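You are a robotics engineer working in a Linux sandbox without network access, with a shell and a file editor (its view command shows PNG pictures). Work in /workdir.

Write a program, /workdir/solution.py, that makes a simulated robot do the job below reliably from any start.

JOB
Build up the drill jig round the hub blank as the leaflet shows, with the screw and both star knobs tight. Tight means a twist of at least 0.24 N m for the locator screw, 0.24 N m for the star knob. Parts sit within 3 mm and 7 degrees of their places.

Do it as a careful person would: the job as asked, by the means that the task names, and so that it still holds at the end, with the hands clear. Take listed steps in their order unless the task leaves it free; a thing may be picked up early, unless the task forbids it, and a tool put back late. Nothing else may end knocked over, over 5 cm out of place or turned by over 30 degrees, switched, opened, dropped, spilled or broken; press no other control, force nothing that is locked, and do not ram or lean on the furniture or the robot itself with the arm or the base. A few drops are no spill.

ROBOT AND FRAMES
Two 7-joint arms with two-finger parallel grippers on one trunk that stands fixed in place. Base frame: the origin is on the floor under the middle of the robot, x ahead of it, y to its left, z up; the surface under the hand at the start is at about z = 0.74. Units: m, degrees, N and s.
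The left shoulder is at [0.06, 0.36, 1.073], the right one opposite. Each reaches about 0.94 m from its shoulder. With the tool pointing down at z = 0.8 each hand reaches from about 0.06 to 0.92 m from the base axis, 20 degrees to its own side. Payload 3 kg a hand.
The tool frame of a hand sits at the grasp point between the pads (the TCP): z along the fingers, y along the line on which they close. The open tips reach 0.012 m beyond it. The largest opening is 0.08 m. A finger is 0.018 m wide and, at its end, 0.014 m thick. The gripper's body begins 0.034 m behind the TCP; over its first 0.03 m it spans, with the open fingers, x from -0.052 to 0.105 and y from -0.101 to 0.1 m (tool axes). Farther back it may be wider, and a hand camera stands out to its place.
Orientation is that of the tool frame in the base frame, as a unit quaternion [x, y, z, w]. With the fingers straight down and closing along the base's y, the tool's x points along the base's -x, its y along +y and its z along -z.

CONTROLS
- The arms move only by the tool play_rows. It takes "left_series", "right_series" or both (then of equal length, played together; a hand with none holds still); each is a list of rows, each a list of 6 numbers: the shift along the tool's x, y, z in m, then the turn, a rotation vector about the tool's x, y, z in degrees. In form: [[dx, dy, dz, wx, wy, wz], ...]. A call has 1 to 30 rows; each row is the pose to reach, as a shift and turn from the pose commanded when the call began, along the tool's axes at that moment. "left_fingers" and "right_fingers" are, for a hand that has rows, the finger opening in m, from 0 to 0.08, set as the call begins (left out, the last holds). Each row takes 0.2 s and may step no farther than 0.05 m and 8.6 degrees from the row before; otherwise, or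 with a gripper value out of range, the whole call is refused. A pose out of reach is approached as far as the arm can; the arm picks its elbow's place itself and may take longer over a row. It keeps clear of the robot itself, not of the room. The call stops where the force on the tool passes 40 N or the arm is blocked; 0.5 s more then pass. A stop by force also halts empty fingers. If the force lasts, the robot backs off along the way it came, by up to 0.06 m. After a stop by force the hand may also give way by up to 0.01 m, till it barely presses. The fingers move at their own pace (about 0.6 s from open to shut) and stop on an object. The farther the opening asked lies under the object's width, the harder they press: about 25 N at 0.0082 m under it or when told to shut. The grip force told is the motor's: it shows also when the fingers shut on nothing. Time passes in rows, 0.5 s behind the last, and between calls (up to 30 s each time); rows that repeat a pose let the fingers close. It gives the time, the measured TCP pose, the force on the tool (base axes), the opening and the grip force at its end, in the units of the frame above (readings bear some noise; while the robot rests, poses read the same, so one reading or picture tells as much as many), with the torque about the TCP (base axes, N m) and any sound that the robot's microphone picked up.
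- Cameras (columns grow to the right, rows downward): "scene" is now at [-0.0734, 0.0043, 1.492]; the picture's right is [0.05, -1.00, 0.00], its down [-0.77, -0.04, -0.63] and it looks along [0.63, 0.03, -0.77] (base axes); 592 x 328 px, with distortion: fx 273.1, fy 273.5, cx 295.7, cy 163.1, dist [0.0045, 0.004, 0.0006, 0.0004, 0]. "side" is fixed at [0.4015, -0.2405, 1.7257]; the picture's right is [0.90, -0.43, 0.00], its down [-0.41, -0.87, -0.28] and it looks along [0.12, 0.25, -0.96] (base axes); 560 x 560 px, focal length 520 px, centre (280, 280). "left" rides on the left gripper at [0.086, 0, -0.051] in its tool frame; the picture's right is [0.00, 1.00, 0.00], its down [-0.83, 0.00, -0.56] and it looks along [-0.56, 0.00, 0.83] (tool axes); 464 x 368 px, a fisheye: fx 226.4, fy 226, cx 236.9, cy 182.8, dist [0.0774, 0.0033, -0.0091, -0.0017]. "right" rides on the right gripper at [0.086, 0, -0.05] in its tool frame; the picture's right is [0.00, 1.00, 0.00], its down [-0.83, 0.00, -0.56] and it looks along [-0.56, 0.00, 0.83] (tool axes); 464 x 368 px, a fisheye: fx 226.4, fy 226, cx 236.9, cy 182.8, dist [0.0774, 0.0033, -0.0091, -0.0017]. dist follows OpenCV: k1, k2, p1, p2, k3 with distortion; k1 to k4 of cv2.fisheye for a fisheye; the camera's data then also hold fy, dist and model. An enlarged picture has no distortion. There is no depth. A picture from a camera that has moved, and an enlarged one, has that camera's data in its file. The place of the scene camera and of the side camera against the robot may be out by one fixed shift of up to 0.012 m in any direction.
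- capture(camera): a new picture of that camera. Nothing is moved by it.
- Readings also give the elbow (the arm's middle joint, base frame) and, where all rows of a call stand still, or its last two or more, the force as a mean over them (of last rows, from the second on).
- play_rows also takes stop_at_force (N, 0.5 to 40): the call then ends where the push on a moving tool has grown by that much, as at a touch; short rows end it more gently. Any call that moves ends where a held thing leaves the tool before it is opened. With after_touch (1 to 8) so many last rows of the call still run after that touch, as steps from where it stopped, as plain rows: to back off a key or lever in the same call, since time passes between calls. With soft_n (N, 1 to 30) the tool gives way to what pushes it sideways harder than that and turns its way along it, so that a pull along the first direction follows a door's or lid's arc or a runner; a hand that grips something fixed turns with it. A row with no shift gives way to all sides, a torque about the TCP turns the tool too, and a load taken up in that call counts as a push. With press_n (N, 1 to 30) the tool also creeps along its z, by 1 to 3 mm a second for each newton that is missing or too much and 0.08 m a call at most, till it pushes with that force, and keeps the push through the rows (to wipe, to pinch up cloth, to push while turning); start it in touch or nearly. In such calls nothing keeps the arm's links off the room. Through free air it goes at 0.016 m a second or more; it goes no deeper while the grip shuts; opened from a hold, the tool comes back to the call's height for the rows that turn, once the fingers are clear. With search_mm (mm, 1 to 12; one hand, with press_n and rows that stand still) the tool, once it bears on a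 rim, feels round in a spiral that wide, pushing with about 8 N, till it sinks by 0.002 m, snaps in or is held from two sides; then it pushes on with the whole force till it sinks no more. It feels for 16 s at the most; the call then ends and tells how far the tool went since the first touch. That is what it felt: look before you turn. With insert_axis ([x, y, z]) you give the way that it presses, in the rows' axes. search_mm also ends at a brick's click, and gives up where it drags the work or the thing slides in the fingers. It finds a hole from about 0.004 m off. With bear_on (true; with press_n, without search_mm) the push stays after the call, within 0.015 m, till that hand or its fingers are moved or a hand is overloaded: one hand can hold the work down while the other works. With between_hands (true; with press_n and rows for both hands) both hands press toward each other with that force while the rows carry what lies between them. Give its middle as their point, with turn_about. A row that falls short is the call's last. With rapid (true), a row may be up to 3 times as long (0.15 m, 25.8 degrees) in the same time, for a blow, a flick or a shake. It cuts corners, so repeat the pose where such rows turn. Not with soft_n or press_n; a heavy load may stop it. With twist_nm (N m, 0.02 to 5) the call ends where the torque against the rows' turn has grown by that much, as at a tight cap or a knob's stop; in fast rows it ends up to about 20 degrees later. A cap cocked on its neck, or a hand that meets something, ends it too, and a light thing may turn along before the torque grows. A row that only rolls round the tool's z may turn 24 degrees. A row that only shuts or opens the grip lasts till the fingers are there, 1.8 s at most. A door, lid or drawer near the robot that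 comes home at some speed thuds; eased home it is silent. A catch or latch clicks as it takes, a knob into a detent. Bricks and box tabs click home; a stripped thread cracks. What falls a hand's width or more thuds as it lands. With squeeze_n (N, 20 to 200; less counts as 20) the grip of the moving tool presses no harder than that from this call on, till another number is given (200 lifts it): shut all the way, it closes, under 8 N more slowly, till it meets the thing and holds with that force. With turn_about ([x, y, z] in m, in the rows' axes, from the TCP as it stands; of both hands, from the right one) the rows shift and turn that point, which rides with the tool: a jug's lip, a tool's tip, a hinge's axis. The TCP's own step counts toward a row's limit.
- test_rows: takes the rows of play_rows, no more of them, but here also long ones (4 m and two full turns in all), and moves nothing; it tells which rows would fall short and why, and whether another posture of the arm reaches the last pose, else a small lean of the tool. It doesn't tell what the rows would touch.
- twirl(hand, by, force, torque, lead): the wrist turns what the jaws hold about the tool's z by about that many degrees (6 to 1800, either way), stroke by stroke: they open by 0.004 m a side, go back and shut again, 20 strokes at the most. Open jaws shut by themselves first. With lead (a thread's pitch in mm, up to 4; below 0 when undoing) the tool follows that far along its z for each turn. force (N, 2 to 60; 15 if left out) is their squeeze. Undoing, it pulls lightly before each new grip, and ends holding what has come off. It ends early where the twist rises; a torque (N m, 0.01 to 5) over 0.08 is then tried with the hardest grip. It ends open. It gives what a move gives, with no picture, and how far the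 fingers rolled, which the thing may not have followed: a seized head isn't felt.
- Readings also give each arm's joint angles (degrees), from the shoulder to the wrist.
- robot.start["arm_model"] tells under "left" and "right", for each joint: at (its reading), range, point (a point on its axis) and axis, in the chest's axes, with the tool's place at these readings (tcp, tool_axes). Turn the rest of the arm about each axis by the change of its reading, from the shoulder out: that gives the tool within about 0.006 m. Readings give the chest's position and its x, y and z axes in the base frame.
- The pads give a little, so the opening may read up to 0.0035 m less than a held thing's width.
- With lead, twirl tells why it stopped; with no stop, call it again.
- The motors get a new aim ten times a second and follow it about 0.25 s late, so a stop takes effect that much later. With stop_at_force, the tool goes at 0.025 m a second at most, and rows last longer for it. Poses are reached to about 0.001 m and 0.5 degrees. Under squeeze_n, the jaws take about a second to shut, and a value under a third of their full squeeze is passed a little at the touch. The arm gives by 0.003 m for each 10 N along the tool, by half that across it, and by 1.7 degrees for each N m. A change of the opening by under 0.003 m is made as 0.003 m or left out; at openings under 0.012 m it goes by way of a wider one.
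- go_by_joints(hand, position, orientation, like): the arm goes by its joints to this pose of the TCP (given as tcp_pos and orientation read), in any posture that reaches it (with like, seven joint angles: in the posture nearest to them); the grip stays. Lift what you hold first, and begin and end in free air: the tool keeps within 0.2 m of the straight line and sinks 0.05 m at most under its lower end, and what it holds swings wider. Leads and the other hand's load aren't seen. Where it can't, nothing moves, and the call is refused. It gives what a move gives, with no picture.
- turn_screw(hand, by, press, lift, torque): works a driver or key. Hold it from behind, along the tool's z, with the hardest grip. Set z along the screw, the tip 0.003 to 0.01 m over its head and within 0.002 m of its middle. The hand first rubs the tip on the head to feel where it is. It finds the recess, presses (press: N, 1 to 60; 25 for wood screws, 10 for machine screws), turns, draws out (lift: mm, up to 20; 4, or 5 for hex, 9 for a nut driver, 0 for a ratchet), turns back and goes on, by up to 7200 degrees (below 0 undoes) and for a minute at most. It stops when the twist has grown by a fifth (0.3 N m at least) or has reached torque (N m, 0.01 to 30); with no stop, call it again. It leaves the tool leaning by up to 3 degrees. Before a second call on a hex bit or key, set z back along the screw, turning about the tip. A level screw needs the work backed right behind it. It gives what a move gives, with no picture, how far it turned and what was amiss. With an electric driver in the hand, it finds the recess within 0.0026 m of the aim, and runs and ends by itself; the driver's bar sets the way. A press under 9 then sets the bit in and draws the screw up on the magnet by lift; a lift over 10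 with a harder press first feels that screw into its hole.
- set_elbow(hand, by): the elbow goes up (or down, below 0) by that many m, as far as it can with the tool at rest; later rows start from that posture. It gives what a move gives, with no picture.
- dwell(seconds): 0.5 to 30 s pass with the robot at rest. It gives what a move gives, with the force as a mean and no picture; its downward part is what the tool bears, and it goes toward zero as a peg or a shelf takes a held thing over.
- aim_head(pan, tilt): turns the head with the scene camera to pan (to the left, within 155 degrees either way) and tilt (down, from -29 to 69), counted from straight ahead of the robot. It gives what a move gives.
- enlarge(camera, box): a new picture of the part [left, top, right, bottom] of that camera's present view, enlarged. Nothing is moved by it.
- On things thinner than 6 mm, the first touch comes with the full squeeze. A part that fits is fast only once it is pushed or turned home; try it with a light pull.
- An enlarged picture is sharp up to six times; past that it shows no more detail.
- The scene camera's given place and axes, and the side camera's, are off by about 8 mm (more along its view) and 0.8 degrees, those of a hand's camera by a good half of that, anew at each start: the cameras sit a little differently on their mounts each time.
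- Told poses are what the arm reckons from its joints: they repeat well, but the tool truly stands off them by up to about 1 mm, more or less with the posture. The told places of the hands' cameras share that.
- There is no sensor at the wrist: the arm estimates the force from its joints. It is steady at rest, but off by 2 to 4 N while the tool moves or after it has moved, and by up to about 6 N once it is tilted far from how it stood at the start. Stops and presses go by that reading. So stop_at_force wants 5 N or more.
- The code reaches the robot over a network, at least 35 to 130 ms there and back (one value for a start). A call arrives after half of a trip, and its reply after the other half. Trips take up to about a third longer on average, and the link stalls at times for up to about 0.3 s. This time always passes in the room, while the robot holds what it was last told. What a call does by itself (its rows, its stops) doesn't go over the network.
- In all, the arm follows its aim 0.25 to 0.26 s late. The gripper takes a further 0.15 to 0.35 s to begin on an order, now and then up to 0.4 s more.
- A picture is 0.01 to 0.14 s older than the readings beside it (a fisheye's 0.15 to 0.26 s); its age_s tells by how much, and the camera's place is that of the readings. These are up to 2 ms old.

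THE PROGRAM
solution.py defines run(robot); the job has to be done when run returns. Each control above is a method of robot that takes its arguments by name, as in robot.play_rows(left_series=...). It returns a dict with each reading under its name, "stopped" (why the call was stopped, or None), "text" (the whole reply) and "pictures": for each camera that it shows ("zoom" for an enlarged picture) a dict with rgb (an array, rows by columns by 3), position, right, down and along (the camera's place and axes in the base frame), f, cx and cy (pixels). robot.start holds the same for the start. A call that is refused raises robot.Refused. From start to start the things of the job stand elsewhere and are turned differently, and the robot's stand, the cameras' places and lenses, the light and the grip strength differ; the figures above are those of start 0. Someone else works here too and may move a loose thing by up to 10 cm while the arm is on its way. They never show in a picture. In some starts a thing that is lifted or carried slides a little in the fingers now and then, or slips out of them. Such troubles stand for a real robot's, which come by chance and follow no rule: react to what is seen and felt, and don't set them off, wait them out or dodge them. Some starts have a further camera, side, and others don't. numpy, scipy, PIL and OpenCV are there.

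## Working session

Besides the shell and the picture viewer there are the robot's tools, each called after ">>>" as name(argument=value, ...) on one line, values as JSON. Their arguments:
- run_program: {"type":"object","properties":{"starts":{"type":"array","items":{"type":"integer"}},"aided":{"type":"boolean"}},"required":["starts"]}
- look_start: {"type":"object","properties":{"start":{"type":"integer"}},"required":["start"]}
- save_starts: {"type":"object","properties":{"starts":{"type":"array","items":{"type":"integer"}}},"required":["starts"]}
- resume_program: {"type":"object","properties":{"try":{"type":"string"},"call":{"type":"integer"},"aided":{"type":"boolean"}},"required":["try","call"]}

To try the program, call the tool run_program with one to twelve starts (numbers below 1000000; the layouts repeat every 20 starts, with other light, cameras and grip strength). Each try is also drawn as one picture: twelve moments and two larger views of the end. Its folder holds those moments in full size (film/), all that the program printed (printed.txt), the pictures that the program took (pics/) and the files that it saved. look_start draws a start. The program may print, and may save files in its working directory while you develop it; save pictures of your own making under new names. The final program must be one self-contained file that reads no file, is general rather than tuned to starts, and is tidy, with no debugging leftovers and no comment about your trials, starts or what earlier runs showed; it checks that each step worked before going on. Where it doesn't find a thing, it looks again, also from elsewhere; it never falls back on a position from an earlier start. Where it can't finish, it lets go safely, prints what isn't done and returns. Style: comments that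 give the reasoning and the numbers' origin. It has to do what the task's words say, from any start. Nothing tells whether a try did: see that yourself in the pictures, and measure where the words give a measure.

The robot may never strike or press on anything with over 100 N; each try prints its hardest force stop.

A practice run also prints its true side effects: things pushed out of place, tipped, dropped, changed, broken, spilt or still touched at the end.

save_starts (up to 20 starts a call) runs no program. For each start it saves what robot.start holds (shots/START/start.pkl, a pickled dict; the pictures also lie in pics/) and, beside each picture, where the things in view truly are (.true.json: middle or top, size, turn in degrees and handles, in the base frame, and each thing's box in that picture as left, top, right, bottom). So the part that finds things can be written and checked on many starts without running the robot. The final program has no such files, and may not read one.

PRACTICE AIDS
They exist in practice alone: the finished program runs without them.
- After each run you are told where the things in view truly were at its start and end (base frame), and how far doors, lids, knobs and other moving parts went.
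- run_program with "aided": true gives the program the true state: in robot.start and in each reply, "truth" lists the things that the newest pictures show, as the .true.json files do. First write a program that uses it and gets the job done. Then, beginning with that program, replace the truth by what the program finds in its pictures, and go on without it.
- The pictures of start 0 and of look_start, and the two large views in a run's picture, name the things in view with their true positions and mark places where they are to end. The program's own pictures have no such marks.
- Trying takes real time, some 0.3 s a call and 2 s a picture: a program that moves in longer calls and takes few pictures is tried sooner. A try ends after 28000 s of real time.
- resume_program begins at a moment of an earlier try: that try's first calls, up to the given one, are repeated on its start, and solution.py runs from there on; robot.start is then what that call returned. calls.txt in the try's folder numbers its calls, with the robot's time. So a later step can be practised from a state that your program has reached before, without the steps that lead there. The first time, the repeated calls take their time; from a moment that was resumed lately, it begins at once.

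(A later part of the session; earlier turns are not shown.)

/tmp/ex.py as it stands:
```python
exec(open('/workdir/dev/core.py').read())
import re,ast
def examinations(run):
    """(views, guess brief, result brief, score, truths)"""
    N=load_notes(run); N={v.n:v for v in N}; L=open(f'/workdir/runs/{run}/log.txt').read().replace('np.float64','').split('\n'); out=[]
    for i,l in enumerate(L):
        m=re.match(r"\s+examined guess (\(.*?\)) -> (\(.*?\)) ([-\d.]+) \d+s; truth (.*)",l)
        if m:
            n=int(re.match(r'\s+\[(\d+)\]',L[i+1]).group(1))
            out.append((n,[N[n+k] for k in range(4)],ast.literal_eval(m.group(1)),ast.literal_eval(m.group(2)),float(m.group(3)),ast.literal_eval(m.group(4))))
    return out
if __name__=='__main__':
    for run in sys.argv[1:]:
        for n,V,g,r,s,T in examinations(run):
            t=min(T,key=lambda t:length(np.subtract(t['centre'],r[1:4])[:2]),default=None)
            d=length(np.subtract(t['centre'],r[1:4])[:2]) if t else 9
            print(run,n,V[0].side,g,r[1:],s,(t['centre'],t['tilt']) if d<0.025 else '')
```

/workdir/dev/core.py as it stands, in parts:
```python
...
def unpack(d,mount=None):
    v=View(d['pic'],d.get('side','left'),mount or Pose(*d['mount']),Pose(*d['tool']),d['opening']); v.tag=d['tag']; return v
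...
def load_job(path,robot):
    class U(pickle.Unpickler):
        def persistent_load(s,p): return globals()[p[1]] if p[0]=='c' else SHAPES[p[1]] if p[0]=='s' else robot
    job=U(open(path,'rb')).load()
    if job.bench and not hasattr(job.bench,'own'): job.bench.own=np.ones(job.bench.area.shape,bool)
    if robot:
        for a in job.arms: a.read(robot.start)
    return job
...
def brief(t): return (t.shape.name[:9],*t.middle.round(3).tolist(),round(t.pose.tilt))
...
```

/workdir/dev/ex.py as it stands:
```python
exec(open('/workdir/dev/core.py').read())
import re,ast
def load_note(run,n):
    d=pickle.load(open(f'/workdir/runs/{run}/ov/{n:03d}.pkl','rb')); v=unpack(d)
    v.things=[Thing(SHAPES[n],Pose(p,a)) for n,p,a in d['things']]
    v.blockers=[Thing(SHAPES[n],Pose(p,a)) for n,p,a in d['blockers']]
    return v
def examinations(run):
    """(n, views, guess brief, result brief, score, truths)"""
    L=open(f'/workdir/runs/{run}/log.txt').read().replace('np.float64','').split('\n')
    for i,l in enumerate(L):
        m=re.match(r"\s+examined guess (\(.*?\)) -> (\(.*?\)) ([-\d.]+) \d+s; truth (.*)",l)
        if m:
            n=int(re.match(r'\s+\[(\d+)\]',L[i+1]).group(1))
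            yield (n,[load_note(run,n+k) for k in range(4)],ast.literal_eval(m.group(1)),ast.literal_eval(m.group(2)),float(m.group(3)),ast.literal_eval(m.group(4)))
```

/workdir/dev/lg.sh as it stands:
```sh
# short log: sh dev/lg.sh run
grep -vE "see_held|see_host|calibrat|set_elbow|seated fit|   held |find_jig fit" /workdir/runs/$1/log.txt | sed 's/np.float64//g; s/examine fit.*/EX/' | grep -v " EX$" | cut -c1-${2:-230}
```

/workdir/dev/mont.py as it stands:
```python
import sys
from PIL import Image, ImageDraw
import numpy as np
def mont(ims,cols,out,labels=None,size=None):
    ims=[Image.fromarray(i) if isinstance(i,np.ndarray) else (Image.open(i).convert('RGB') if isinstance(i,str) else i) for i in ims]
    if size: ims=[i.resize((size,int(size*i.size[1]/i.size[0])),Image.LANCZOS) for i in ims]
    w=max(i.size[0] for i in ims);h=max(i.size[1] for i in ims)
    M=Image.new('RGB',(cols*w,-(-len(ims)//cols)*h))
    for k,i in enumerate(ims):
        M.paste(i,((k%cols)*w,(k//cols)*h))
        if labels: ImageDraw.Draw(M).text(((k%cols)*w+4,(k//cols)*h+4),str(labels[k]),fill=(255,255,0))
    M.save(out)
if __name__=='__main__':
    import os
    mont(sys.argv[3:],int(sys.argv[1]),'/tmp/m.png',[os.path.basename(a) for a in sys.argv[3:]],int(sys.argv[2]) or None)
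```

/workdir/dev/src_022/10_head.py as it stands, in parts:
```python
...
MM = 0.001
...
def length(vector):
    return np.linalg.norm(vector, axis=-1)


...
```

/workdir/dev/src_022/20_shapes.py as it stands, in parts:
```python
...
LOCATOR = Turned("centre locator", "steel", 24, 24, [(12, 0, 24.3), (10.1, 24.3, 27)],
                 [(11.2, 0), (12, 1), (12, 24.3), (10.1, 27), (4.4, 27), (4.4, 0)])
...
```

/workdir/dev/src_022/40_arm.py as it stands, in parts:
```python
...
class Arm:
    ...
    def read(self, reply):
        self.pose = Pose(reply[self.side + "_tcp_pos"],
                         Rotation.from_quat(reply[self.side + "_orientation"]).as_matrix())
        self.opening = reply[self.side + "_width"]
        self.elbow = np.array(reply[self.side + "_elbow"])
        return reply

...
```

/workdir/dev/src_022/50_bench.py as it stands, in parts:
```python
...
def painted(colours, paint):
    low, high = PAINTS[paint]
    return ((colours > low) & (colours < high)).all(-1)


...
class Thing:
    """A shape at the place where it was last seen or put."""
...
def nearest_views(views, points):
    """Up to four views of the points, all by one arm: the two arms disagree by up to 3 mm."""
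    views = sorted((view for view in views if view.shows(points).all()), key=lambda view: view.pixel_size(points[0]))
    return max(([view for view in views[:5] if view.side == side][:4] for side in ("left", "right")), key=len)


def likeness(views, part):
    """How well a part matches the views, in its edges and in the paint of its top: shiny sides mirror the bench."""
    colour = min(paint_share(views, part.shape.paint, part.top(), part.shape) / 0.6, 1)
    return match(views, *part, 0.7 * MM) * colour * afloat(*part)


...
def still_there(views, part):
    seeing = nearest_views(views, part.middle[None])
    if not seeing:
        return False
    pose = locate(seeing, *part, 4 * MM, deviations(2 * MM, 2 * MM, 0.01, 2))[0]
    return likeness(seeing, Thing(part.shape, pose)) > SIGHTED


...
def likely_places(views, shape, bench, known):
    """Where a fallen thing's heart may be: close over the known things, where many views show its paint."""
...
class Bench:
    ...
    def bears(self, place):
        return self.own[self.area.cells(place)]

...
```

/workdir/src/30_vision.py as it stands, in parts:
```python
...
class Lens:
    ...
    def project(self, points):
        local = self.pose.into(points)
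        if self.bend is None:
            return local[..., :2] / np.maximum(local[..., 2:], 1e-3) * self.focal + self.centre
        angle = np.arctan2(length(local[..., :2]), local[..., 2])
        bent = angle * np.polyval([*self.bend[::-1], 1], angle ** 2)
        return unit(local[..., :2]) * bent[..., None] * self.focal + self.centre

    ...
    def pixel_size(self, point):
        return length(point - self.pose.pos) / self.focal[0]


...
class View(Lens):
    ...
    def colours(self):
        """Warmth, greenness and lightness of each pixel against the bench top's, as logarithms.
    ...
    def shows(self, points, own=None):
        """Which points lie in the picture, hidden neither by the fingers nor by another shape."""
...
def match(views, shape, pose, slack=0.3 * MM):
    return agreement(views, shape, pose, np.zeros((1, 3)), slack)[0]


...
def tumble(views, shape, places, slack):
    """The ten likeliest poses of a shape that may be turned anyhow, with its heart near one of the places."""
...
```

```bash
cd /workdir; sh dev/lg.sh 024_start810 330 | head -70
```

```text
{'hex key': [0.26, None], 'centre locator': [0.26, None], 'locator screw': [0.57, None], 'rest button': [0.2, None, None, None], 'hub blank': [None], 'spacer sleeve': [None, None], 'bush plate': [0.2, None], 'star knob': [None, 0.13, None], 'large drill bush': [None, 0.28, None], 'small drill bush': [0.38, None, None]}
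== find_jig call 0 t 0 [  6. -24.   8. 147.   4.  57.  12.] [ 10.  -4.   5. 128.   0.  55.  14.]
== find_parts call 29 t 54.4 [ -0.   7.  28. 129.  -5.  45.   1.] [-20. -41.  -5. 159.  -4.  62. -22.]
   surveyed 14 lost None real 110
   identified 16 of 16 [('bush plat', 0.341, 0.346, 0.759, 0), ('hub blank', 0.552, 0.307, 0.754, 0), ('hex key', 0.342, -0.113, 0.797, 0), ('rest butt', 0.399, 0.164, 0.75, 0), ('rest butt', 0.443, 0.051, 0.75, 0), ('star knob', 0.395, 0.11, 0.751, 0), ('small dri', 0.642, -0.017, 0.751, 0), ('rest butt', 0.448, 0.256, 0.75, 0)
== make_room call 55 t 84.8 [ -1. -44. -23. 158. -18.  64. -11.] [ 10. -42.  23. 168.  19.  53.  15.]
== fit centre locator call 55 t 84.8 [ -1. -44. -23. 158. -18.  64. -11.] [ 10. -42.  23. 168.  19.  53.  15.]
   take right ('centre lo', 0.293, 0.18, 0.752, 0) hand [  0.   0.   0. 130.] tool [ 0.  0. 24.] holdtilt 180 width 24.0 handicap 0.0
   [14] close_in fit 0.59 [([0.2926, 0.1812, 0.7387], (-0.0))]
   [15] close_in fit 0.52 [([0.2924, 0.1816, 0.7387], (-0.0))]
   [16] close_in fit 0.68 [([0.2929, 0.1808, 0.7404], (-0.0))]
   seized [-0.906   0.     24.1599] 179.9 0.0234
   INJECTED drop of centre locator at [0.3939 0.1508 0.7984] row 3 of 15
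   truth [{'name': 'centre locator', 'centre': [0.362, 0.21, 0.752], 'size': [0.024, 0.024, 0.027], 'yaw': -82.0, 'tilt': 90, 'foot_top_z': [0.739, 0.765]}]
Setback: injected drop of the centre locator.
   surveyed 17 lost ('centre lo', 0.394, 0.152, 0.849, 0) real 244
   gone ('rest butt', 0.399, 0.164, 0.75, 0)
   identified 0 of 1 []
   examined guess ('centre lo', 0.716, 0.113, 0.757, 134) -> ('centre lo', 0.713, 0.13, 0.767, 110) 0.28 9s; truth [{'centre': [0.362, 0.21, 0.752], 'yaw': -82.0, 'tilt': 90}]
   examined guess ('centre lo', 0.696, -0.375, 0.757, 136) -> ('centre lo', 0.694, -0.374, 0.761, 117) 0.17 8s; truth [{'centre': [0.362, 0.21, 0.752], 'yaw': -82.0, 'tilt': 90}]
   examined guess ('centre lo', 0.72, 0.093, 0.756, 46) -> ('centre lo', 0.72, 0.108, 0.76, 110) 0.27 7s; truth [{'centre': [0.362, 0.21, 0.752], 'yaw': -82.0, 'tilt': 90}]
   examined guess ('centre lo', 0.734, -0.014, 0.759, 47) -> ('centre lo', 0.735, -0.013, 0.764, 104) 0.23 7s; truth [{'centre': [0.362, 0.21, 0.752], 'yaw': -82.0, 'tilt': 90}]
   examined guess ('centre lo', 0.449, 0.333, 0.767, 91) -> ('centre lo', 0.447, 0.33, 0.764, 66) 0.30 7s; truth [{'centre': [0.362, 0.21, 0.752], 'yaw': -82.0, 'tilt': 90}]
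   examined guess ('centre lo', 0.531, 0.112, 0.772, 167) -> ('centre lo', 0.536, 0.114, 0.765, 156) 0.24 7s; truth [{'centre': [0.362, 0.21, 0.752], 'yaw': -82.0, 'tilt': 90}]
   examined guess ('centre lo', 0.645, -0.345, 0.786, 52) -> ('centre lo', 0.648, -0.338, 0.782, 73) 0.12 6s; truth [{'centre': [0.362, 0.21, 0.752], 'yaw': -82.0, 'tilt': 90}]
   identified 1 of 1 [('rest butt', 0.442, 0.173, 0.75, 0)]
Setback: the centre locator is not found.
   surveyed 45 lost ('centre lo', 0.394, 0.152, 0.849, 0) real 693
   identified 0 of 1 []
   examined guess ('centre lo', 0.7, -0.374, 0.755, 143) -> ('centre lo', 0.701, -0.386, 0.759, 104) 0.15 8s; truth [{'centre': [0.362, 0.21, 0.752], 'yaw': -82.0, 'tilt': 90}]
   examined guess ('centre lo', 0.716, 0.116, 0.759, 140) -> ('centre lo', 0.711, 0.131, 0.769, 110) 0.29 9s; truth [{'centre': [0.362, 0.21, 0.752], 'yaw': -82.0, 'tilt': 90}]
   examined guess ('centre lo', 0.724, 0.102, 0.755, 131) -> ('centre lo', 0.726, 0.092, 0.756, 71) 0.25 8s; truth [{'centre': [0.362, 0.21, 0.752], 'yaw': -82.0, 'tilt': 90}]
   examined guess ('centre lo', 0.543, 0.107, 0.752, 122) -> ('centre lo', 0.538, 0.114, 0.757, 42) 0.27 8s; truth [{'centre': [0.362, 0.21, 0.752], 'yaw': -82.0, 'tilt': 90}]
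   examined guess ('centre lo', 0.749, 0.287, 0.754, 93) -> ('centre lo', 0.759, 0.286, 0.766, 88) 0.13 8s; truth [{'centre': [0.362, 0.21, 0.752], 'yaw': -82.0, 'tilt': 90}]
   examined guess ('centre lo', 0.533, 0.11, 0.77, 174) -> ('centre lo', 0.532, 0.108, 0.767, 154) 0.25 8s; truth [{'centre': [0.362, 0.21, 0.752], 'yaw': -82.0, 'tilt': 90}]
   examined guess ('centre lo', 0.495, 0.031, 0.753, 68) -> ('centre lo', 0.49, 0.032, 0.754, 101) 0.29 7s; truth [{'centre': [0.362, 0.21, 0.752], 'yaw': -82.0, 'tilt': 90}]
   identified 0 of 0 []
Setback: the centre locator is not found.
   surveyed 73 lost ('centre lo', 0.394, 0.152, 0.849, 0) real 1056
   identified 0 of 1 []
   examined guess ('centre lo', 0.719, 0.115, 0.754, 129) -> ('centre lo', 0.717, 0.111, 0.764, 116) 0.23 8s; truth [{'centre': [0.362, 0.21, 0.752], 'yaw': -82.0, 'tilt': 90}]
   examined guess ('centre lo', 0.715, 0.125, 0.759, 134) -> ('centre lo', 0.723, 0.125, 0.756, 64) 0.29 7s; truth [{'centre': [0.362, 0.21, 0.752], 'yaw': -82.0, 'tilt': 90}]
   examined guess ('centre lo', 0.533, 0.112, 0.772, 169) -> ('centre lo', 0.535, 0.114, 0.765, 154) 0.20 7s; truth [{'centre': [0.362, 0.21, 0.752], 'yaw': -82.0, 'tilt': 90}]
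   examined guess ('centre lo', 0.661, 0.077, 0.802, 134) -> ('centre lo', 0.675, 0.085, 0.801, 67) 0.07 7s; truth [{'centre': [0.362, 0.21, 0.752], 'yaw': -82.0, 'tilt': 90}]
   examined guess ('centre lo', 0.447, 0.334, 0.771, 90) -> ('centre lo', 0.447, 0.33, 0.764, 66) 0.30 7s; truth [{'centre': [0.362, 0.21, 0.752], 'yaw': -82.0, 'tilt': 90}]
   examined guess ('centre lo', 0.545, 0.106, 0.751, 114) -> ('centre lo', 0.536, 0.114, 0.757, 47) 0.24 8s; truth [{'centre': [0.362, 0.21, 0.752], 'yaw': -82.0, 'tilt': 90}]
   examined guess ('centre lo', 0.492, 0.034, 0.768, 83) -> ('centre lo', 0.489, 0.033, 0.758, 78) 0.26 10s; truth [{'centre': [0.362, 0.21, 0.752], 'yaw': -82.0, 'tilt': 90}]
   identified 0 of 0 []
Setback: the centre locator is not found.
   surveyed 101 lost ('centre lo', 0.394, 0.152, 0.849, 0) real 1408
   identified 0 of 1 []
   examined guess ('centre lo', 0.72, 0.113, 0.753, 134) -> ('centre lo', 0.718, 0.104, 0.761, 64) 0.24 8s; truth [{'centre': [0.362, 0.21, 0.752], 'yaw': -82.0, 'tilt': 90}]
   examined guess ('centre lo', 0.719, 0.123, 0.756, 134) -> ('centre lo', 0.719, 0.128, 0.762, 109) 0.22 9s; truth [{'centre': [0.362, 0.21, 0.752], 'yaw': -82.0, 'tilt': 90}]
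   examined guess ('centre lo', 0.699, -0.371, 0.757, 146) -> ('centre lo', 0.7, -0.385, 0.761, 104) 0.16 9s; truth [{'centre': [0.362, 0.21, 0.752], 'yaw': -82.0, 'tilt': 90}]
   examined guess ('centre lo', 0.697, -0.371, 0.758, 146) -> ('centre lo', 0.701, -0.374, 0.765, 73) 0.16 11s; truth [{'centre': [0.362, 0.21, 0.752], 'yaw': -82.0, 'tilt': 90}]
   examined guess ('centre lo', 0.721, 0.089, 0.754, 45) -> ('centre lo', 0.728, 0.084, 0.755, 71) 0.27 10s; truth [{'centre': [0.362, 0.21, 0.752], 'yaw': -82.0, 'tilt': 90}]
   examined guess ('centre lo', 0.448, 0.333, 0.768, 96) -> ('centre lo', 0.447, 0.331, 0.764, 66) 0.30 11s; truth [{'centre': [0.362, 0.21, 0.752], 'yaw': -82.0, 'tilt': 90}]
   examined guess ('centre lo', 0.681, 0.508, 0.765, 128) -> ('centre lo', 0.676, 0.507, 0.772, 73) 0.01 10s; truth [{'centre': [0.362, 0.21, 0.752], 'yaw': -82.0, 'tilt': 90}]
   identified 0 of 0 []
Setback: the centre locator is not found.
   surveyed 129 lost ('centre lo', 0.394, 0.152, 0.849, 0) real 1871
   identified 0 of 1 []
   examined guess ('centre lo', 0.534, 0.11, 0.769, 179) -> ('centre lo', 0.532, 0.108, 0.767, 154) 0.24 11s; truth [{'centre': [0.362, 0.21, 0.752], 'yaw': -82.0, 'tilt': 90}]
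   examined guess ('centre lo', 0.72, 0.119, 0.754, 127) -> ('centre lo', 0.719, 0.128, 0.762, 108) 0.22 11s; truth [{'centre': [0.362, 0.21, 0.752], 'yaw': -82.0, 'tilt': 90}]
   examined guess ('centre lo', 0.697, -0.372, 0.757, 142) -> ('centre lo', 0.695, -0.371, 0.762, 117) 0.17 11s; truth [{'centre': [0.362, 0.21, 0.752], 'yaw': -82.0, 'tilt': 90}]
   examined guess ('centre lo', 0.722, 0.099, 0.755, 130) -> ('centre lo', 0.726, 0.09, 0.757, 70) 0.29 10s; truth [{'centre': [0.362, 0.21, 0.752], 'yaw': -82.0, 'tilt': 90}]
   examined guess ('centre lo', 0.738, 0.485, 0.759, 122) -> ('centre lo', 0.749, 0.49, 0.765, 106) 0.00 11s; truth [{'centre': [0.362, 0.21, 0.752], 'yaw': -82.0, 'tilt': 90}]
   examined guess ('centre lo', 0.543, 0.104, 0.753, 116) -> ('centre lo', 0.538, 0.114, 0.758, 52) 0.26 11s; truth [{'centre': [0.362, 0.21, 0.752], 'yaw': -82.0, 'tilt': 90}]
   examined guess ('centre lo', 0.787, 0.485, 0.759, 121) -> ('centre lo', 0.792, 0.481, 0.752, 88) 0.00 11s; truth [{'centre': [0.362, 0.21, 0.752], 'yaw': -82.0, 'tilt': 90}]
   identified 0 of 0 []
```

```bash
cd /workdir && sh dev/lg.sh 024_start817 330 | uniq -c | cut -c6- | head -90
```

```text
 1 {'hex key': [0.19, None], 'centre locator': [0.68, None], 'locator screw': [None], 'rest button': [None, None, None], 'hub blank': [None], 'spacer sleeve': [None, None], 'bush plate': [None], 'star knob': [0.71, None, 0.75, None], 'large drill bush': [0.63, None, None], 'small drill bush': [None, 0.41, None]}
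 1 == find_jig call 0 t 0 [  9.   5.   6. 121.  -1.  54.  15.] [ 15. -10.   5. 139.   1.  51.  20.]
 1 == find_parts call 29 t 53.8 [ 10.  18.  21. 113.  -8.  50.   5.] [-16. -41.  -9. 159.  -7.  62. -20.]
 1    surveyed 14 lost None real 108
 1    identified 16 of 16 [('bush plat', 0.377, 0.19, 0.757, 0), ('hub blank', 0.63, 0.249, 0.753, 0), ('hex key', 0.454, -0.227, 0.797, 0), ('small dri', 0.4, -0.042, 0.749, 0), ('small dri', 0.711, 0.065, 0.75, 0), ('large dri', 0.579, -0.218, 0.751, 0), ('rest butt', 0.633, -0.188, 0.75, 0), ('rest butt', 0.357, 0.047, 0.749, 0)
 1 == make_room call 54 t 83.0 [-12. -42. -13. 159. -10.  62. -17.] [  6. -38.  13. 167.  10.  51.   9.]
 1    take left ('small dri', 0.711, 0.065, 0.75, 0) hand [  0.  -0.   0. -10.] tool [ 0.   0.  25.5] holdtilt 180 width 18.0 handicap 0.0
 1    [14] close_in fit 0.76 [([0.7121, 0.0654, 0.7388], (-0.0))]
 1    [15] close_in fit 0.75 [([0.7124, 0.0653, 0.7388], (-0.0))]
 1    [16] close_in fit 0.66 [([0.7118, 0.0655, 0.7394], (-0.0))]
 1    seized [ 0.2218  0.     24.8593] 179.8 0.0167
 1    set down small drill bush
 1    set down at ('small dri', 0.355, -0.269, 0.751, 0)
 1 == fit centre locator call 70 t 142.2 [ 38.  51.  32.  90. -33.  48. -47.] [-14. -41. -11. 159.  -8.  62. -19.]
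 1    take left ('centre lo', 0.533, 0.183, 0.753, 0) hand [ -0.  -0.   0. -70.] tool [ 0.  0. 24.] holdtilt 180 width 24.0 handicap 0.0
 1    [20] close_in fit 0.66 [([0.5338, 0.1823, 0.739], (-0.0))]
 1    [21] close_in fit 0.63 [([0.5338, 0.1815, 0.7391], (-0.0))]
 1    [22] close_in fit 0.63 [([0.5335, 0.1828, 0.7404], (-0.0))]
 1    seized [ 0.2588  0.     24.2156] 179.9 0.0232
 1    INJECTED drop of centre locator at [0.5859 0.0614 0.8159] row 6 of 9
 1    truth [{'name': 'centre locator', 'centre': [0.582, 0.07, 0.773], 'size': [0.024, 0.024, 0.027], 'yaw': -96.0, 'tilt': 0, 'foot_top_z': [0.76, 0.787]}]
 1 Setback: injected drop of the centre locator.
 1    surveyed 23 lost ('centre lo', 0.585, 0.061, 0.865, 0) real 279
 1    identified 0 of 1 []
 1    examined guess ('centre lo', 0.585, 0.061, 0.77, 0) -> ('centre lo', 0.582, 0.071, 0.774, 0) 0.36 15s; truth [{'centre': [0.582, 0.07, 0.773], 'yaw': -96.0, 'tilt': 0}]
 1    examined guess ('centre lo', 0.582, 0.071, 0.773, 3) -> ('centre lo', 0.582, 0.07, 0.773, 0) 0.34 15s; truth [{'centre': [0.582, 0.07, 0.773], 'yaw': -96.0, 'tilt': 0}]
 1    examined guess ('centre lo', 0.733, -0.422, 0.771, 137) -> ('centre lo', 0.741, -0.419, 0.769, 115) 0.17 9s; truth [{'centre': [0.582, 0.07, 0.773], 'yaw': -96.0, 'tilt': 0}]
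 1    examined guess ('centre lo', 0.761, 0.104, 0.759, 139) -> ('centre lo', 0.767, 0.094, 0.766, 72) 0.28 10s; truth [{'centre': [0.582, 0.07, 0.773], 'yaw': -96.0, 'tilt': 0}]
 1    examined guess ('centre lo', 0.679, -0.38, 0.806, 127) -> ('centre lo', 0.661, -0.372, 0.799, 119) 0.04 7s; truth [{'centre': [0.582, 0.07, 0.773], 'yaw': -96.0, 'tilt': 0}]
 1    examined guess ('centre lo', 0.543, 0.138, 0.765, 88) -> ('centre lo', 0.54, 0.137, 0.757, 103) 0.30 7s; truth [{'centre': [0.582, 0.07, 0.773], 'yaw': -96.0, 'tilt': 0}]
 1    examined guess ('centre lo', 0.835, -0.357, 0.76, 110) -> ('centre lo', 0.83, -0.353, 0.768, 111) 0.12 7s; truth [{'centre': [0.582, 0.07, 0.773], 'yaw': -96.0, 'tilt': 0}]
 1    identified 0 of 0 []
 1 Setback: the centre locator is not found.
 1    surveyed 51 lost ('centre lo', 0.585, 0.061, 0.865, 0) real 737
 1    identified 0 of 1 []
 1    examined guess ('centre lo', 0.585, 0.061, 0.77, 0) -> ('centre lo', 0.583, 0.071, 0.773, 0) 0.34 8s; truth [{'centre': [0.582, 0.07, 0.773], 'yaw': -96.0, 'tilt': 0}]
 1    examined guess ('centre lo', 0.582, 0.072, 0.772, 7) -> ('centre lo', 0.582, 0.071, 0.773, 0) 0.60 8s; truth [{'centre': [0.582, 0.07, 0.773], 'yaw': -96.0, 'tilt': 0}]
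 1    identified 0 of 0 []
 1    take left ('centre lo', 0.582, 0.071, 0.773, 0) hand [ -0.   0.   0. -60.] tool [ 0.  0. 24.] holdtilt 180 width 24.0 handicap 0.0
 1    [59] close_in fit 0.69 [([0.5819, 0.0706, 0.7599], (-0.2))]
 1    [60] close_in fit 0.53 [([0.5818, 0.0706, 0.7598], (-0.2))]
 1    [61] close_in fit 0.58 [([0.5824, 0.0701, 0.7593], (-0.2))]
 1    seized [ 0.2161  0.     23.9866] 179.7 0.0234
 1    down [ 0.2187 -0.6958  0.214 ] [-0.5  1.8  1.2]
 1    seated True [-0.  -0.4 -0.1]
 1 == fit locator screw call 244 t 494.2 [ 12.  32.  18. 115. -16.  35. -20.] [ -9. -42. -16. 159. -12.  63. -15.]
 1    take left ('locator s', 0.722, 0.121, 0.76, 0) hand [  0.   0.   0. -10.] tool [ 0.   0.  49.5] holdtilt 180 width 13.0 handicap 0.0
 1    [73] close_in fit 0.74 [([0.7216, 0.1213, 0.739], (-0.0))]
 1    [74] close_in fit 0.67 [([0.7225, 0.1211, 0.739], (-0.0))]
 1    [75] close_in fit 0.59 [([0.7207, 0.1214, 0.7402], (-0.0))]
 1    seized [ 0.1739  0.     48.954 ] 179.9 0.0118
 1    down [ 0.0746  0.1027 -0.2083] [-0.7  0.9 -0.3]
 1    >> twirl 583.5 None | fingers rolled: 1080.0 / strokes: 7
 1    >> twirl 662.6 None | fingers rolled: 653.0 / strokes: 10
 1    >> twirl 723.7 None | fingers rolled: 850.0 / strokes: 6
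 1    >> twirl 794.4 the twist at the wrist rose to the torque asked for | fingers rolled: 408.0 / strokes: 9 / stopped: the twist at the wrist rose to the torque asked for
 1    turned to [-0.6254  0.9027  2.4917]
 1    seated True [-0.3 -0.1  0.3]
 1 == tighten locator screw call 272 t 797.3 [  2.  32.  28. 115. -24.  39. -79.] [ -9. -42. -16. 159. -12.  63. -15.]
 1    take left ('hex key', 0.454, -0.227, 0.797, 0) hand [   0.   -0.    0. -106.] tool [  0.    0.  100.5] holdtilt 180 width 16.0 handicap 0.0
 1    [87] close_in fit 0.49 [([0.453, -0.234, 0.7412], (73.2))]
 1    [88] close_in fit 0.28 [([0.454, -0.229, 0.7412], (73.3))]
 1    [89] close_in fit 0.50 [([0.4538, -0.2293, 0.7386], (73.4))]
 1    seized [ -0.188    0.     100.2762] 179.8 0.0156
 1    INJECTED drop of hex key at [ 0.4956 -0.1375  0.887 ] row 3 of 19
 1    truth []
 1 Setback: injected drop of the hex key.
 1    surveyed 90 lost ('hex key', 0.495, -0.137, 0.903, 0) real 1274
 1    identified 0 of 1 []
 1    examined guess ('hex key', 0.627, -0.024, 0.766, 88) -> ('hex key', 0.627, -0.023, 0.763, 92) 0.67 27s; truth []
 1    identified 0 of 0 []
 1    take right ('hex key', 0.627, -0.023, 0.763, 92) hand [19.  7.  0. 99.] tool [ 0.   8.6 66.8] holdtilt 108 width 6.0 handicap 5.5
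 1    [94] close_in fit 0.72 [([0.6184, 0.0322, 0.7648], (9.2))]
 1    [95] close_in fit 0.60 [([0.6188, 0.0317, 0.7652], (9.0))]
 1    [96] close_in fit 0.45 [([0.6192, 0.0334, 0.7653], (8.6))]
 1    seized [-61.2455   0.      30.0322] 108.0 0.0055
 1    set down hex key
 1    examined guess ('hex key', 0.595, -0.309, 0.757, 72) -> ('hex key', 0.597, -0.307, 0.747, 86) 0.76 43s; truth []
 1    set down at ('hex key', 0.597, -0.307, 0.747, 86)
 1    take right ('hex key', 0.597, -0.307, 0.747, 86) hand [  0.   5.   0. -90.] tool [-0.  -6.  64.4] holdtilt 94 width 6.0 handicap 2.8
 1    [105] close_in fit 0.62 [([0.5972, -0.2486, 0.7448], (179.8))]
 1    [106] close_in fit 0.51 [([0.5973, -0.2472, 0.7459], (179.6))]
 1    [107] close_in fit 0.48 [([0.5974, -0.2473, 0.7469], (179.6))]
 1    seized [64.114  -0.      9.0616] 93.1 0.0053
 1    hand over hex key
 1    take left ('hex key', 0.45, -0.001, 0.974, 44) hand [-44.  -0.   0.   0.] tool [  0.    0.  100.5] holdtilt 180 width 16.0 handicap 0.0
 1    [108] close_in fit 0.64 [([0.4554, -0.0392, 0.9323], (0.1))]
 1    [109] close_in fit 0.53 [([0.456, -0.0374, 0.9322], (0.3))]
 1    [110] close_in fit 0.50 [([0.4567, -0.0369, 0.9324], (0.3))]
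 1    seized [ -2.1339   0.     100.9047] 179.0 0.0156
```

```bash
cd /workdir && sh dev/lg.sh 024_start817 330 | uniq -c | cut -c6- | sed -n 90,130p; cat dev/gs.py; ls runs/024_start810/ | head -30
```

```text
 1    seized [ -2.1339   0.     100.9047] 179.0 0.0156
 1    handed over [array([ 31.,  -6.,   3., 142.,  67.,  38., -19.]), array([-80.,  20., 116., 145.,  46.,  25., -95.])]
 1    >> turn_screw 1053.4 the twist has grown | turned: 5.0 / stopped: the twist has grown
 1    >> play_rows 1054.9 stopped in row 5 (left hand): the torque grew by the amount asked; the commanded pose is now the measured one | left joints allow a turn about the tool's z of: [190.0, -210.0] / stopped in row 5 (left hand): the torque grew by the amount asked; the commanded pose is now the measured one
 1 == return_key call 379 t 1057.5 [ 35.  23.  -6. 116.   8.  42. -60.] [-163.   51.  141.  157.  -32.   70.    1.]
 8 Setback: the left arm cannot bring the hex key to its place.
 1 == fit rest button call 387 t 1071.5 [ 34.   8.  -6. 104.   4.  67. -56.] [-163.   51.  141.  157.  -32.   70.    1.]
 8 Setback: the left arm cannot bring the hex key to its place.
 1 == leave call 395 t 1084.6 [ 32.  12.  -4.  69.   4.  98. -55.] [-163.   51.  141.  157.  -32.   70.    1.]
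 4 Setback: the left arm cannot bring the hex key to its place.
 1    >> play_rows 1091.5 None | left hand out of reach, approached as far as the arm can: row 1 (row 1: the arm is stretched; short by 0.006 m and 0.0 degrees) / left joints allow a turn about the tool's z of: [150.0, -180.0]
 1 Setback: the left arm cannot bring the hex key to its place.
 1    >> play_rows 1092.5 None | left hand out of reach, approached as far as the arm can: row 1 (row 1: the arm is stretched; short by 0.004 m and 0.0 degrees) / left joints allow a turn about the tool's z of: [150.0, -180.0]
 1 Setback: the left arm cannot bring the hex key to its place.
 1    >> play_rows 1093.7 None | left hand out of reach, approached as far as the arm can: row 1 (row 1: the arm is stretched; short by 0.004 m and 0.0 degrees) / left joints allow a turn about the tool's z of: [150.0, -180.0]
 1 Setback: the left arm cannot bring the hex key to its place.
 1    >> play_rows 1094.5 None | left hand out of reach, approached as far as the arm can: row 1 (row 1: the arm is stretched; short by 0.004 m and 0.0 degrees) / left joints allow a turn about the tool's z of: [150.0, -180.0]
 1 Setback: the left arm cannot bring the hex key to its place.
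 1    >> play_rows 1095.3 None | left hand out of reach, approached as far as the arm can: row 1 (row 1: the arm is stretched; short by 0.004 m and 0.0 degrees) / left joints allow a turn about the tool's z of: [150.0, -180.0]
 1 == leave call 403 t 1095.3 [ 41.  33. -35.  26.  25. 123. -58.] [-163.   51.  141.  157.  -32.   70.    1.]
 1    set down hex key
 1    set down at ('hex key', 0.455, 0.271, 0.79, 0)
 1 == leave call 413 t 1120.8 [ -9. -42. -16. 159. -12.  63. -15.] [-163.   51.  141.  157.  -32.   70.    1.]
 1 Not done: put the key back; fit the rest button; fit the rest button; fit the rest button; fit the hub blank; fit the spacer sleeve; fit the spacer sleeve; fit the bush plate; fit the star knob; fit the star knob; fit the large drill bush; fit the large drill bush; fit the small drill bush; fit the small drill bush.
# ranks of the true place among the guesses, on saved surveys
exec(open('/workdir/dev/ex.py').read())
from multiprocessing import Pool
import time
cv2.setNumThreads(1)
def one(f):
    run=f.split('/')[-2]; n=int(f[-7:-4]); job=load_job(f[:-3]+'job',None)
    if job.lost is None: return
    V=[unpack(d) for d in pickle.load(open(f,'rb'))]
    for v in V: v.blockers=job.done[1:]
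    L=open(f'/workdir/runs/{run}/log.txt').read().replace('np.float64','')
    m=re.search(r"truth (\[.*\])",L[L.index(f'surveyed {n} '):]); T=ast.literal_eval(m.group(1)) if m else []
    t0=time.time(); shape=job.lost.shape
    gone=[brief(p) for p in job.loose if not still_there(V,p)]
    job.loose=[p for p in job.loose if still_there(V,p)]
    job.loose+=identify(V,[s for s in job.missing() if s is not shape],job.done+job.loose,job.bench.bears)
    known=job.done+job.loose
    hints=itertools.chain(identify(V,[shape],known,job.bench.bears),guesses(V,shape,likely_places(V,shape,job.bench,known),job.lost.middle))
    out=[]
    for g in itertools.islice((g for g in hints if not any(map(g.clashes,known))),7):
        t=min(T,key=lambda t:length(t['centre']-g.middle),default=None); d=length(t['centre']-g.middle) if t else 9
        sc=likeness(nearest_views(V,g.pose.out(shape.heart)[None]),g)
        out.append(f"{'*' if d<0.012 else ''}{sc:.2f}"+(f"(d{d/MM:.0f} {g.pose.tilt:.0f}/{t['tilt']})" if d<0.03 else f"{brief(g)[1:]}" if not T else ''))
        if d<0.012: break
    print(run[4:],n,shape.name,out,f'{time.time()-t0:.0f}s','gone',gone,'missing',[s.name for s in job.missing()],flush=True)
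if __name__=='__main__':
    F=[f for r in sys.argv[1:] for f in sorted(glob.glob(f'/workdir/runs/{r}/survey*.pkl'))]
    with Pool(2,maxtasksperchild=1) as p: p.map(one,F,1)
calls.txt
film
film.png
log.txt
ov
pics
printed.txt
solution.py
state
survey014.job
survey014.pkl
survey017.job
survey017.pkl
survey045.job
survey045.pkl
survey073.job
survey073.pkl
survey101.job
survey101.pkl
survey129.job
survey129.pkl
survey157.job
survey157.pkl
survey185.job
survey185.pkl
```

```bash
cd /workdir && cat > /tmp/a.py <<'E'
exec(open('/workdir/dev/core.py').read())
r='/workdir/runs/024_start810/'
V=[unpack(d) for d in pickle.load(open(r+'survey017.pkl','rb'))]
job=load_job(r+'survey017.job',None)
p=np.array([0.362,0.21,0.752])
ims=[]
for v in V:
    if v.shows(p[None]).all():
        u=v.project(p).round().astype(int); h=60
        pad=lambda im:cv2.copyMakeBorder(im,h,h,h,h,cv2.BORDER_CONSTANT)[u[1]:u[1]+2*h,u[0]:u[0]+2*h]
        m=painted(v.colours,'steel').astype(np.uint8)*255
        ims.append(np.vstack([cv2.resize(pad(v.rgb),None,fx=2.5,fy=2.5),cv2.resize(np.dstack([pad(m)]*3),None,fx=2.5,fy=2.5)]))
        print(v.side,v.pixel_size(p),v.colours[u[1],u[0]])
cv2.imwrite('/tmp/m.png',np.hstack(ims)[...,::-1])
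known=job.done+[t for t in job.loose if still_there(V,t)]
P=likely_places(V,LOCATOR,job.bench,known)
print(len(P),P[length((P-p)[:,:2])<0.03], job.bench.bears(p))
E
OMP_NUM_THREADS=1 python3 /tmp/a.py
```

```text
right 0.001441127083352043 [0.2207 0.0043 0.3023]
left 0.001123436295371933 [0.2    0.     0.5533]
left 0.0010344976578306642 [0.2   0.    0.645]
left 0.0011915711007491983 [0.2    0.     0.6638]
left 0.0011545120376845264 [0.211  0.0016 0.2577]
17038 [[0.3599 0.208  0.744 ]
 [0.3639 0.204  0.744 ]
 [0.3639 0.208  0.744 ]
 [0.3639 0.212  0.744 ]
 [0.3679 0.208  0.744 ]
 [0.3679 0.212  0.744 ]
 [0.3559 0.204  0.748 ]
 [0.3559 0.208  0.748 ]
 [0.3559 0.212  0.748 ]
 [0.3599 0.204  0.748 ]
 [0.3599 0.208  0.748 ]
 [0.3599 0.212  0.748 ]
 [0.3639 0.204  0.748 ]
 [0.3639 0.208  0.748 ]
 [0.3639 0.212  0.748 ]
 [0.3679 0.204  0.748 ]
 [0.3679 0.208  0.748 ]
 [0.3679 0.212  0.748 ]
 [0.3679 0.216  0.748 ]
 [0.3719 0.208  0.748 ]
 [0.3719 0.212  0.748 ]
 [0.3519 0.208  0.752 ]
 [0.3519 0.212  0.752 ]
 [0.3559 0.204  0.752 ]
 [0.3559 0.208  0.752 ]
 [0.3559 0.212  0.752 ]
 [0.3599 0.204  0.752 ]
 [0.3599 0.208  0.752 ]
 [0.3599 0.212  0.752 ]
 [0.3639 0.204  0.752 ]
 [0.3639 0.208  0.752 ]
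 [0.3639 0.212  0.752 ]
 [0.3639 0.216  0.752 ]
 [0.3679 0.204  0.752 ]
 [0.3679 0.208  0.752 ]
 [0.3679 0.212  0.752 ]
 [0.3679 0.216  0.752 ]
 [0.3719 0.208  0.752 ]
 [0.3719 0.212  0.752 ]
 [0.3439 0.188  0.756 ]
 [0.3519 0.204  0.756 ]
 [0.3519 0.208  0.756 ]
 [0.3519 0.212  0.756 ]
 [0.3559 0.204  0.756 ]
 [0.3559 0.208  0.756 ]
 [0.3559 0.212  0.756 ]
 [0.3559 0.216  0.756 ]
 [0.3599 0.204  0.756 ]
 [0.3599 0.208  0.756 ]
 [0.3599 0.212  0.756 ]
 [0.3599 0.216  0.756 ]
 [0.3639 0.204  0.756 ]
 [0.3639 0.208  0.756 ]
 [0.3639 0.212  0.756 ]
 [0.3639 0.216  0.756 ]
 [0.3679 0.204  0.756 ]
 [0.3679 0.208  0.756 ]
 [0.3679 0.212  0.756 ]
 [0.3679 0.216  0.756 ]
 [0.3719 0.208  0.756 ]
 [0.3719 0.212  0.756 ]
 [0.3439 0.188  0.76  ]
 [0.3479 0.188  0.76  ]
 [0.3519 0.204  0.76  ]
 [0.3519 0.208  0.76  ]
 [0.3519 0.212  0.76  ]
 [0.3559 0.204  0.76  ]
 [0.3559 0.208  0.76  ]
 [0.3559 0.212  0.76  ]
 [0.3559 0.216  0.76  ]
 [0.3599 0.204  0.76  ]
 [0.3599 0.208  0.76  ]
 [0.3599 0.212  0.76  ]
 [0.3599 0.216  0.76  ]
 [0.3639 0.204  0.76  ]
 [0.3639 0.208  0.76  ]
 [0.3639 0.212  0.76  ]
 [0.3639 0.216  0.76  ]
 [0.3679 0.204  0.76  ]
 [0.3679 0.208  0.76  ]
 [0.3679 0.212  0.76  ]
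 [0.3679 0.216  0.76  ]
 [0.3719 0.208  0.76  ]
 [0.3719 0.212  0.76  ]
 [0.3439 0.188  0.764 ]
 [0.3519 0.2    0.772 ]
 [0.3479 0.2    0.776 ]
 [0.3519 0.2    0.776 ]
 [0.3479 0.2    0.78  ]
 [0.3519 0.2    0.78  ]] True
```

View /tmp/m.png

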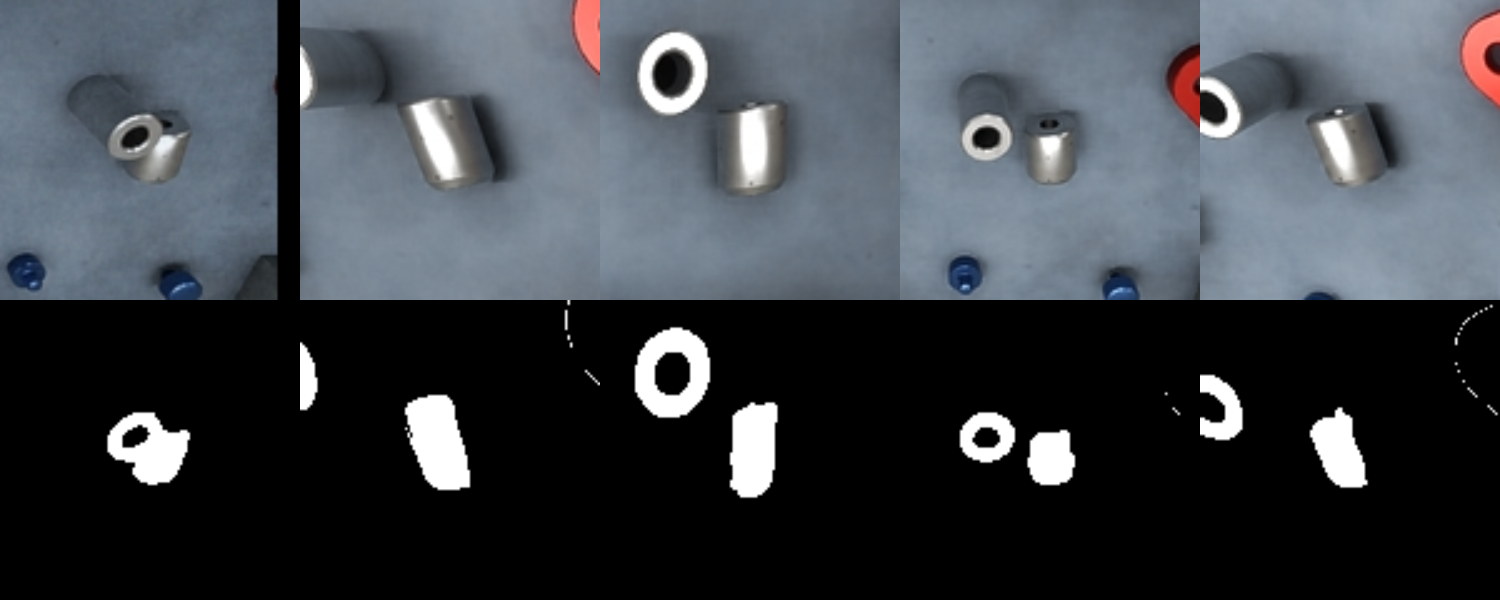

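```bash
cd /workdir && cat > /tmp/a.py <<'E'
exec(open('/workdir/dev/core.py').read())
r='/workdir/runs/024_start810/'
for n in ('017','045'):
    V=[unpack(d) for d in pickle.load(open(r+f'survey{n}.pkl','rb'))]
    job=load_job(r+f'survey{n}.job',None)
    p=np.array([0.362,0.21,0.752]); shape=LOCATOR
    known=job.done+[t for t in job.loose if still_there(V,t)]
    places=likely_places(V,LOCATOR,job.bench,known); hint=job.lost.middle
    for k in range(5):
        nearest = places[length((places - hint)[:, :2]).argmin()]
        near = length((places - nearest)[:, :2]) < 30 * MM + shape.radius
        clump, places = places[near][::max(int(shape.radius / (12 * MM)), 1)], places[~near]
        seeing = nearest_views(V, clump.mean(0, keepdims=True))
        print(nearest,len(clump),length(clump-p).min(),[v.side for v in seeing])
        if length(clump-p).min()<0.01:
            for pose in tumble(seeing,shape,clump,2*MM):
                t=Thing(shape,pose); print('   ',brief(t),round(likeness(seeing,t),2),round(match(seeing,*t,0.7*MM),2),any(map(t.clashes,known)))
E
OMP_NUM_THREADS=1 python3 /tmp/a.py
```

```text
[0.3439 0.172  0.776 ] 124 0.002763614652708575 ['left', 'left', 'left', 'left']
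    ('centre lo', 0.338, 0.177, 0.768, 2) 0.52 0.52 True
    ('centre lo', 0.338, 0.177, 0.768, 2) 0.52 0.52 True
    ('centre lo', 0.339, 0.173, 0.771, 26) 0.37 0.43 True
    ('centre lo', 0.344, 0.176, 0.772, 34) 0.25 0.39 True
    ('centre lo', 0.345, 0.178, 0.771, 35) 0.27 0.43 True
    ('centre lo', 0.338, 0.167, 0.769, 35) 0.2 0.36 True
    ('centre lo', 0.363, 0.209, 0.749, 153) 0.0 0.26 False
    ('centre lo', 0.362, 0.21, 0.749, 80) 0.0 0.34 False
    ('centre lo', 0.338, 0.18, 0.77, 16) 0.44 0.48 True
    ('centre lo', 0.36, 0.202, 0.764, 76) 0.18 0.3 False
[0.3719 0.208  0.748 ] 38 0.0027840676826401873 ['left', 'left', 'left', 'left']
    ('centre lo', 0.357, 0.217, 0.76, 63) 0.29 0.38 False
    ('centre lo', 0.359, 0.214, 0.755, 86) 0.26 0.31 False
    ('centre lo', 0.36, 0.213, 0.751, 166) 0.0 0.32 False
    ('centre lo', 0.361, 0.21, 0.756, 114) 0.23 0.31 False
    ('centre lo', 0.36, 0.214, 0.75, 88) 0.3 0.3 False
    ('centre lo', 0.361, 0.213, 0.749, 21) 0.0 0.31 False
    ('centre lo', 0.358, 0.215, 0.751, 152) 0.0 0.38 False
    ('centre lo', 0.358, 0.218, 0.754, 142) 0.31 0.36 False
    ('centre lo', 0.362, 0.21, 0.755, 31) 0.27 0.27 False
    ('centre lo', 0.359, 0.218, 0.754, 46) 0.26 0.32 False
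[0.4719 0.152  0.776 ] 1100 0.11547341496848611 ['left', 'left', 'left']
[0.3959 0.068  0.764 ] 36 0.14621147120827765 ['right', 'right', 'right']
[0.4719 0.108  0.776 ] 720 0.15185504171129757 ['left', 'left', 'left']
[0.3479 0.176  0.78  ] 129 0.002763614652708575 ['left', 'left', 'left', 'left']
    ('centre lo', 0.338, 0.177, 0.768, 3) 0.53 0.53 True
    ('centre lo', 0.338, 0.178, 0.768, 3) 0.52 0.52 True
    ('centre lo', 0.343, 0.181, 0.772, 35) 0.23 0.35 True
    ('centre lo', 0.34, 0.174, 0.77, 19) 0.43 0.45 True
    ('centre lo', 0.341, 0.175, 0.769, 17) 0.44 0.44 True
    ('centre lo', 0.338, 0.174, 0.77, 18) 0.46 0.46 True
    ('centre lo', 0.357, 0.217, 0.762, 72) 0.27 0.36 False
    ('centre lo', 0.336, 0.178, 0.769, 12) 0.48 0.48 True
    ('centre lo', 0.359, 0.214, 0.75, 153) 0.0 0.36 False
    ('centre lo', 0.34, 0.183, 0.771, 27) 0.31 0.44 True
[0.3719 0.212  0.744 ] 15 0.00631383399958991 ['left', 'left', 'left', 'left']
    ('centre lo', 0.361, 0.213, 0.751, 162) 0.0 0.3 False
    ('centre lo', 0.361, 0.214, 0.749, 80) 0.0 0.3 False
    ('centre lo', 0.361, 0.217, 0.757, 153) 0.22 0.29 False
    ('centre lo', 0.359, 0.212, 0.749, 68) 0.0 0.27 False
    ('centre lo', 0.359, 0.22, 0.754, 127) 0.21 0.31 False
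    ('centre lo', 0.362, 0.219, 0.751, 126) 0.0 0.21 False
    ('centre lo', 0.358, 0.216, 0.758, 75) 0.26 0.31 False
    ('centre lo', 0.358, 0.219, 0.761, 70) 0.21 0.32 False
    ('centre lo', 0.359, 0.213, 0.743, 106) 0.0 0.28 False
    ('centre lo', 0.363, 0.212, 0.749, 137) 0.0 0.24 False
[0.4719 0.152  0.776 ] 1093 0.11643880838264936 ['left', 'left', 'left', 'left']
[0.3919 0.072  0.756 ] 72 0.1412494668957099 ['left', 'left', 'left']
[0.4719 0.108  0.78  ] 715 0.15253836793784023 ['left', 'left', 'left']
```

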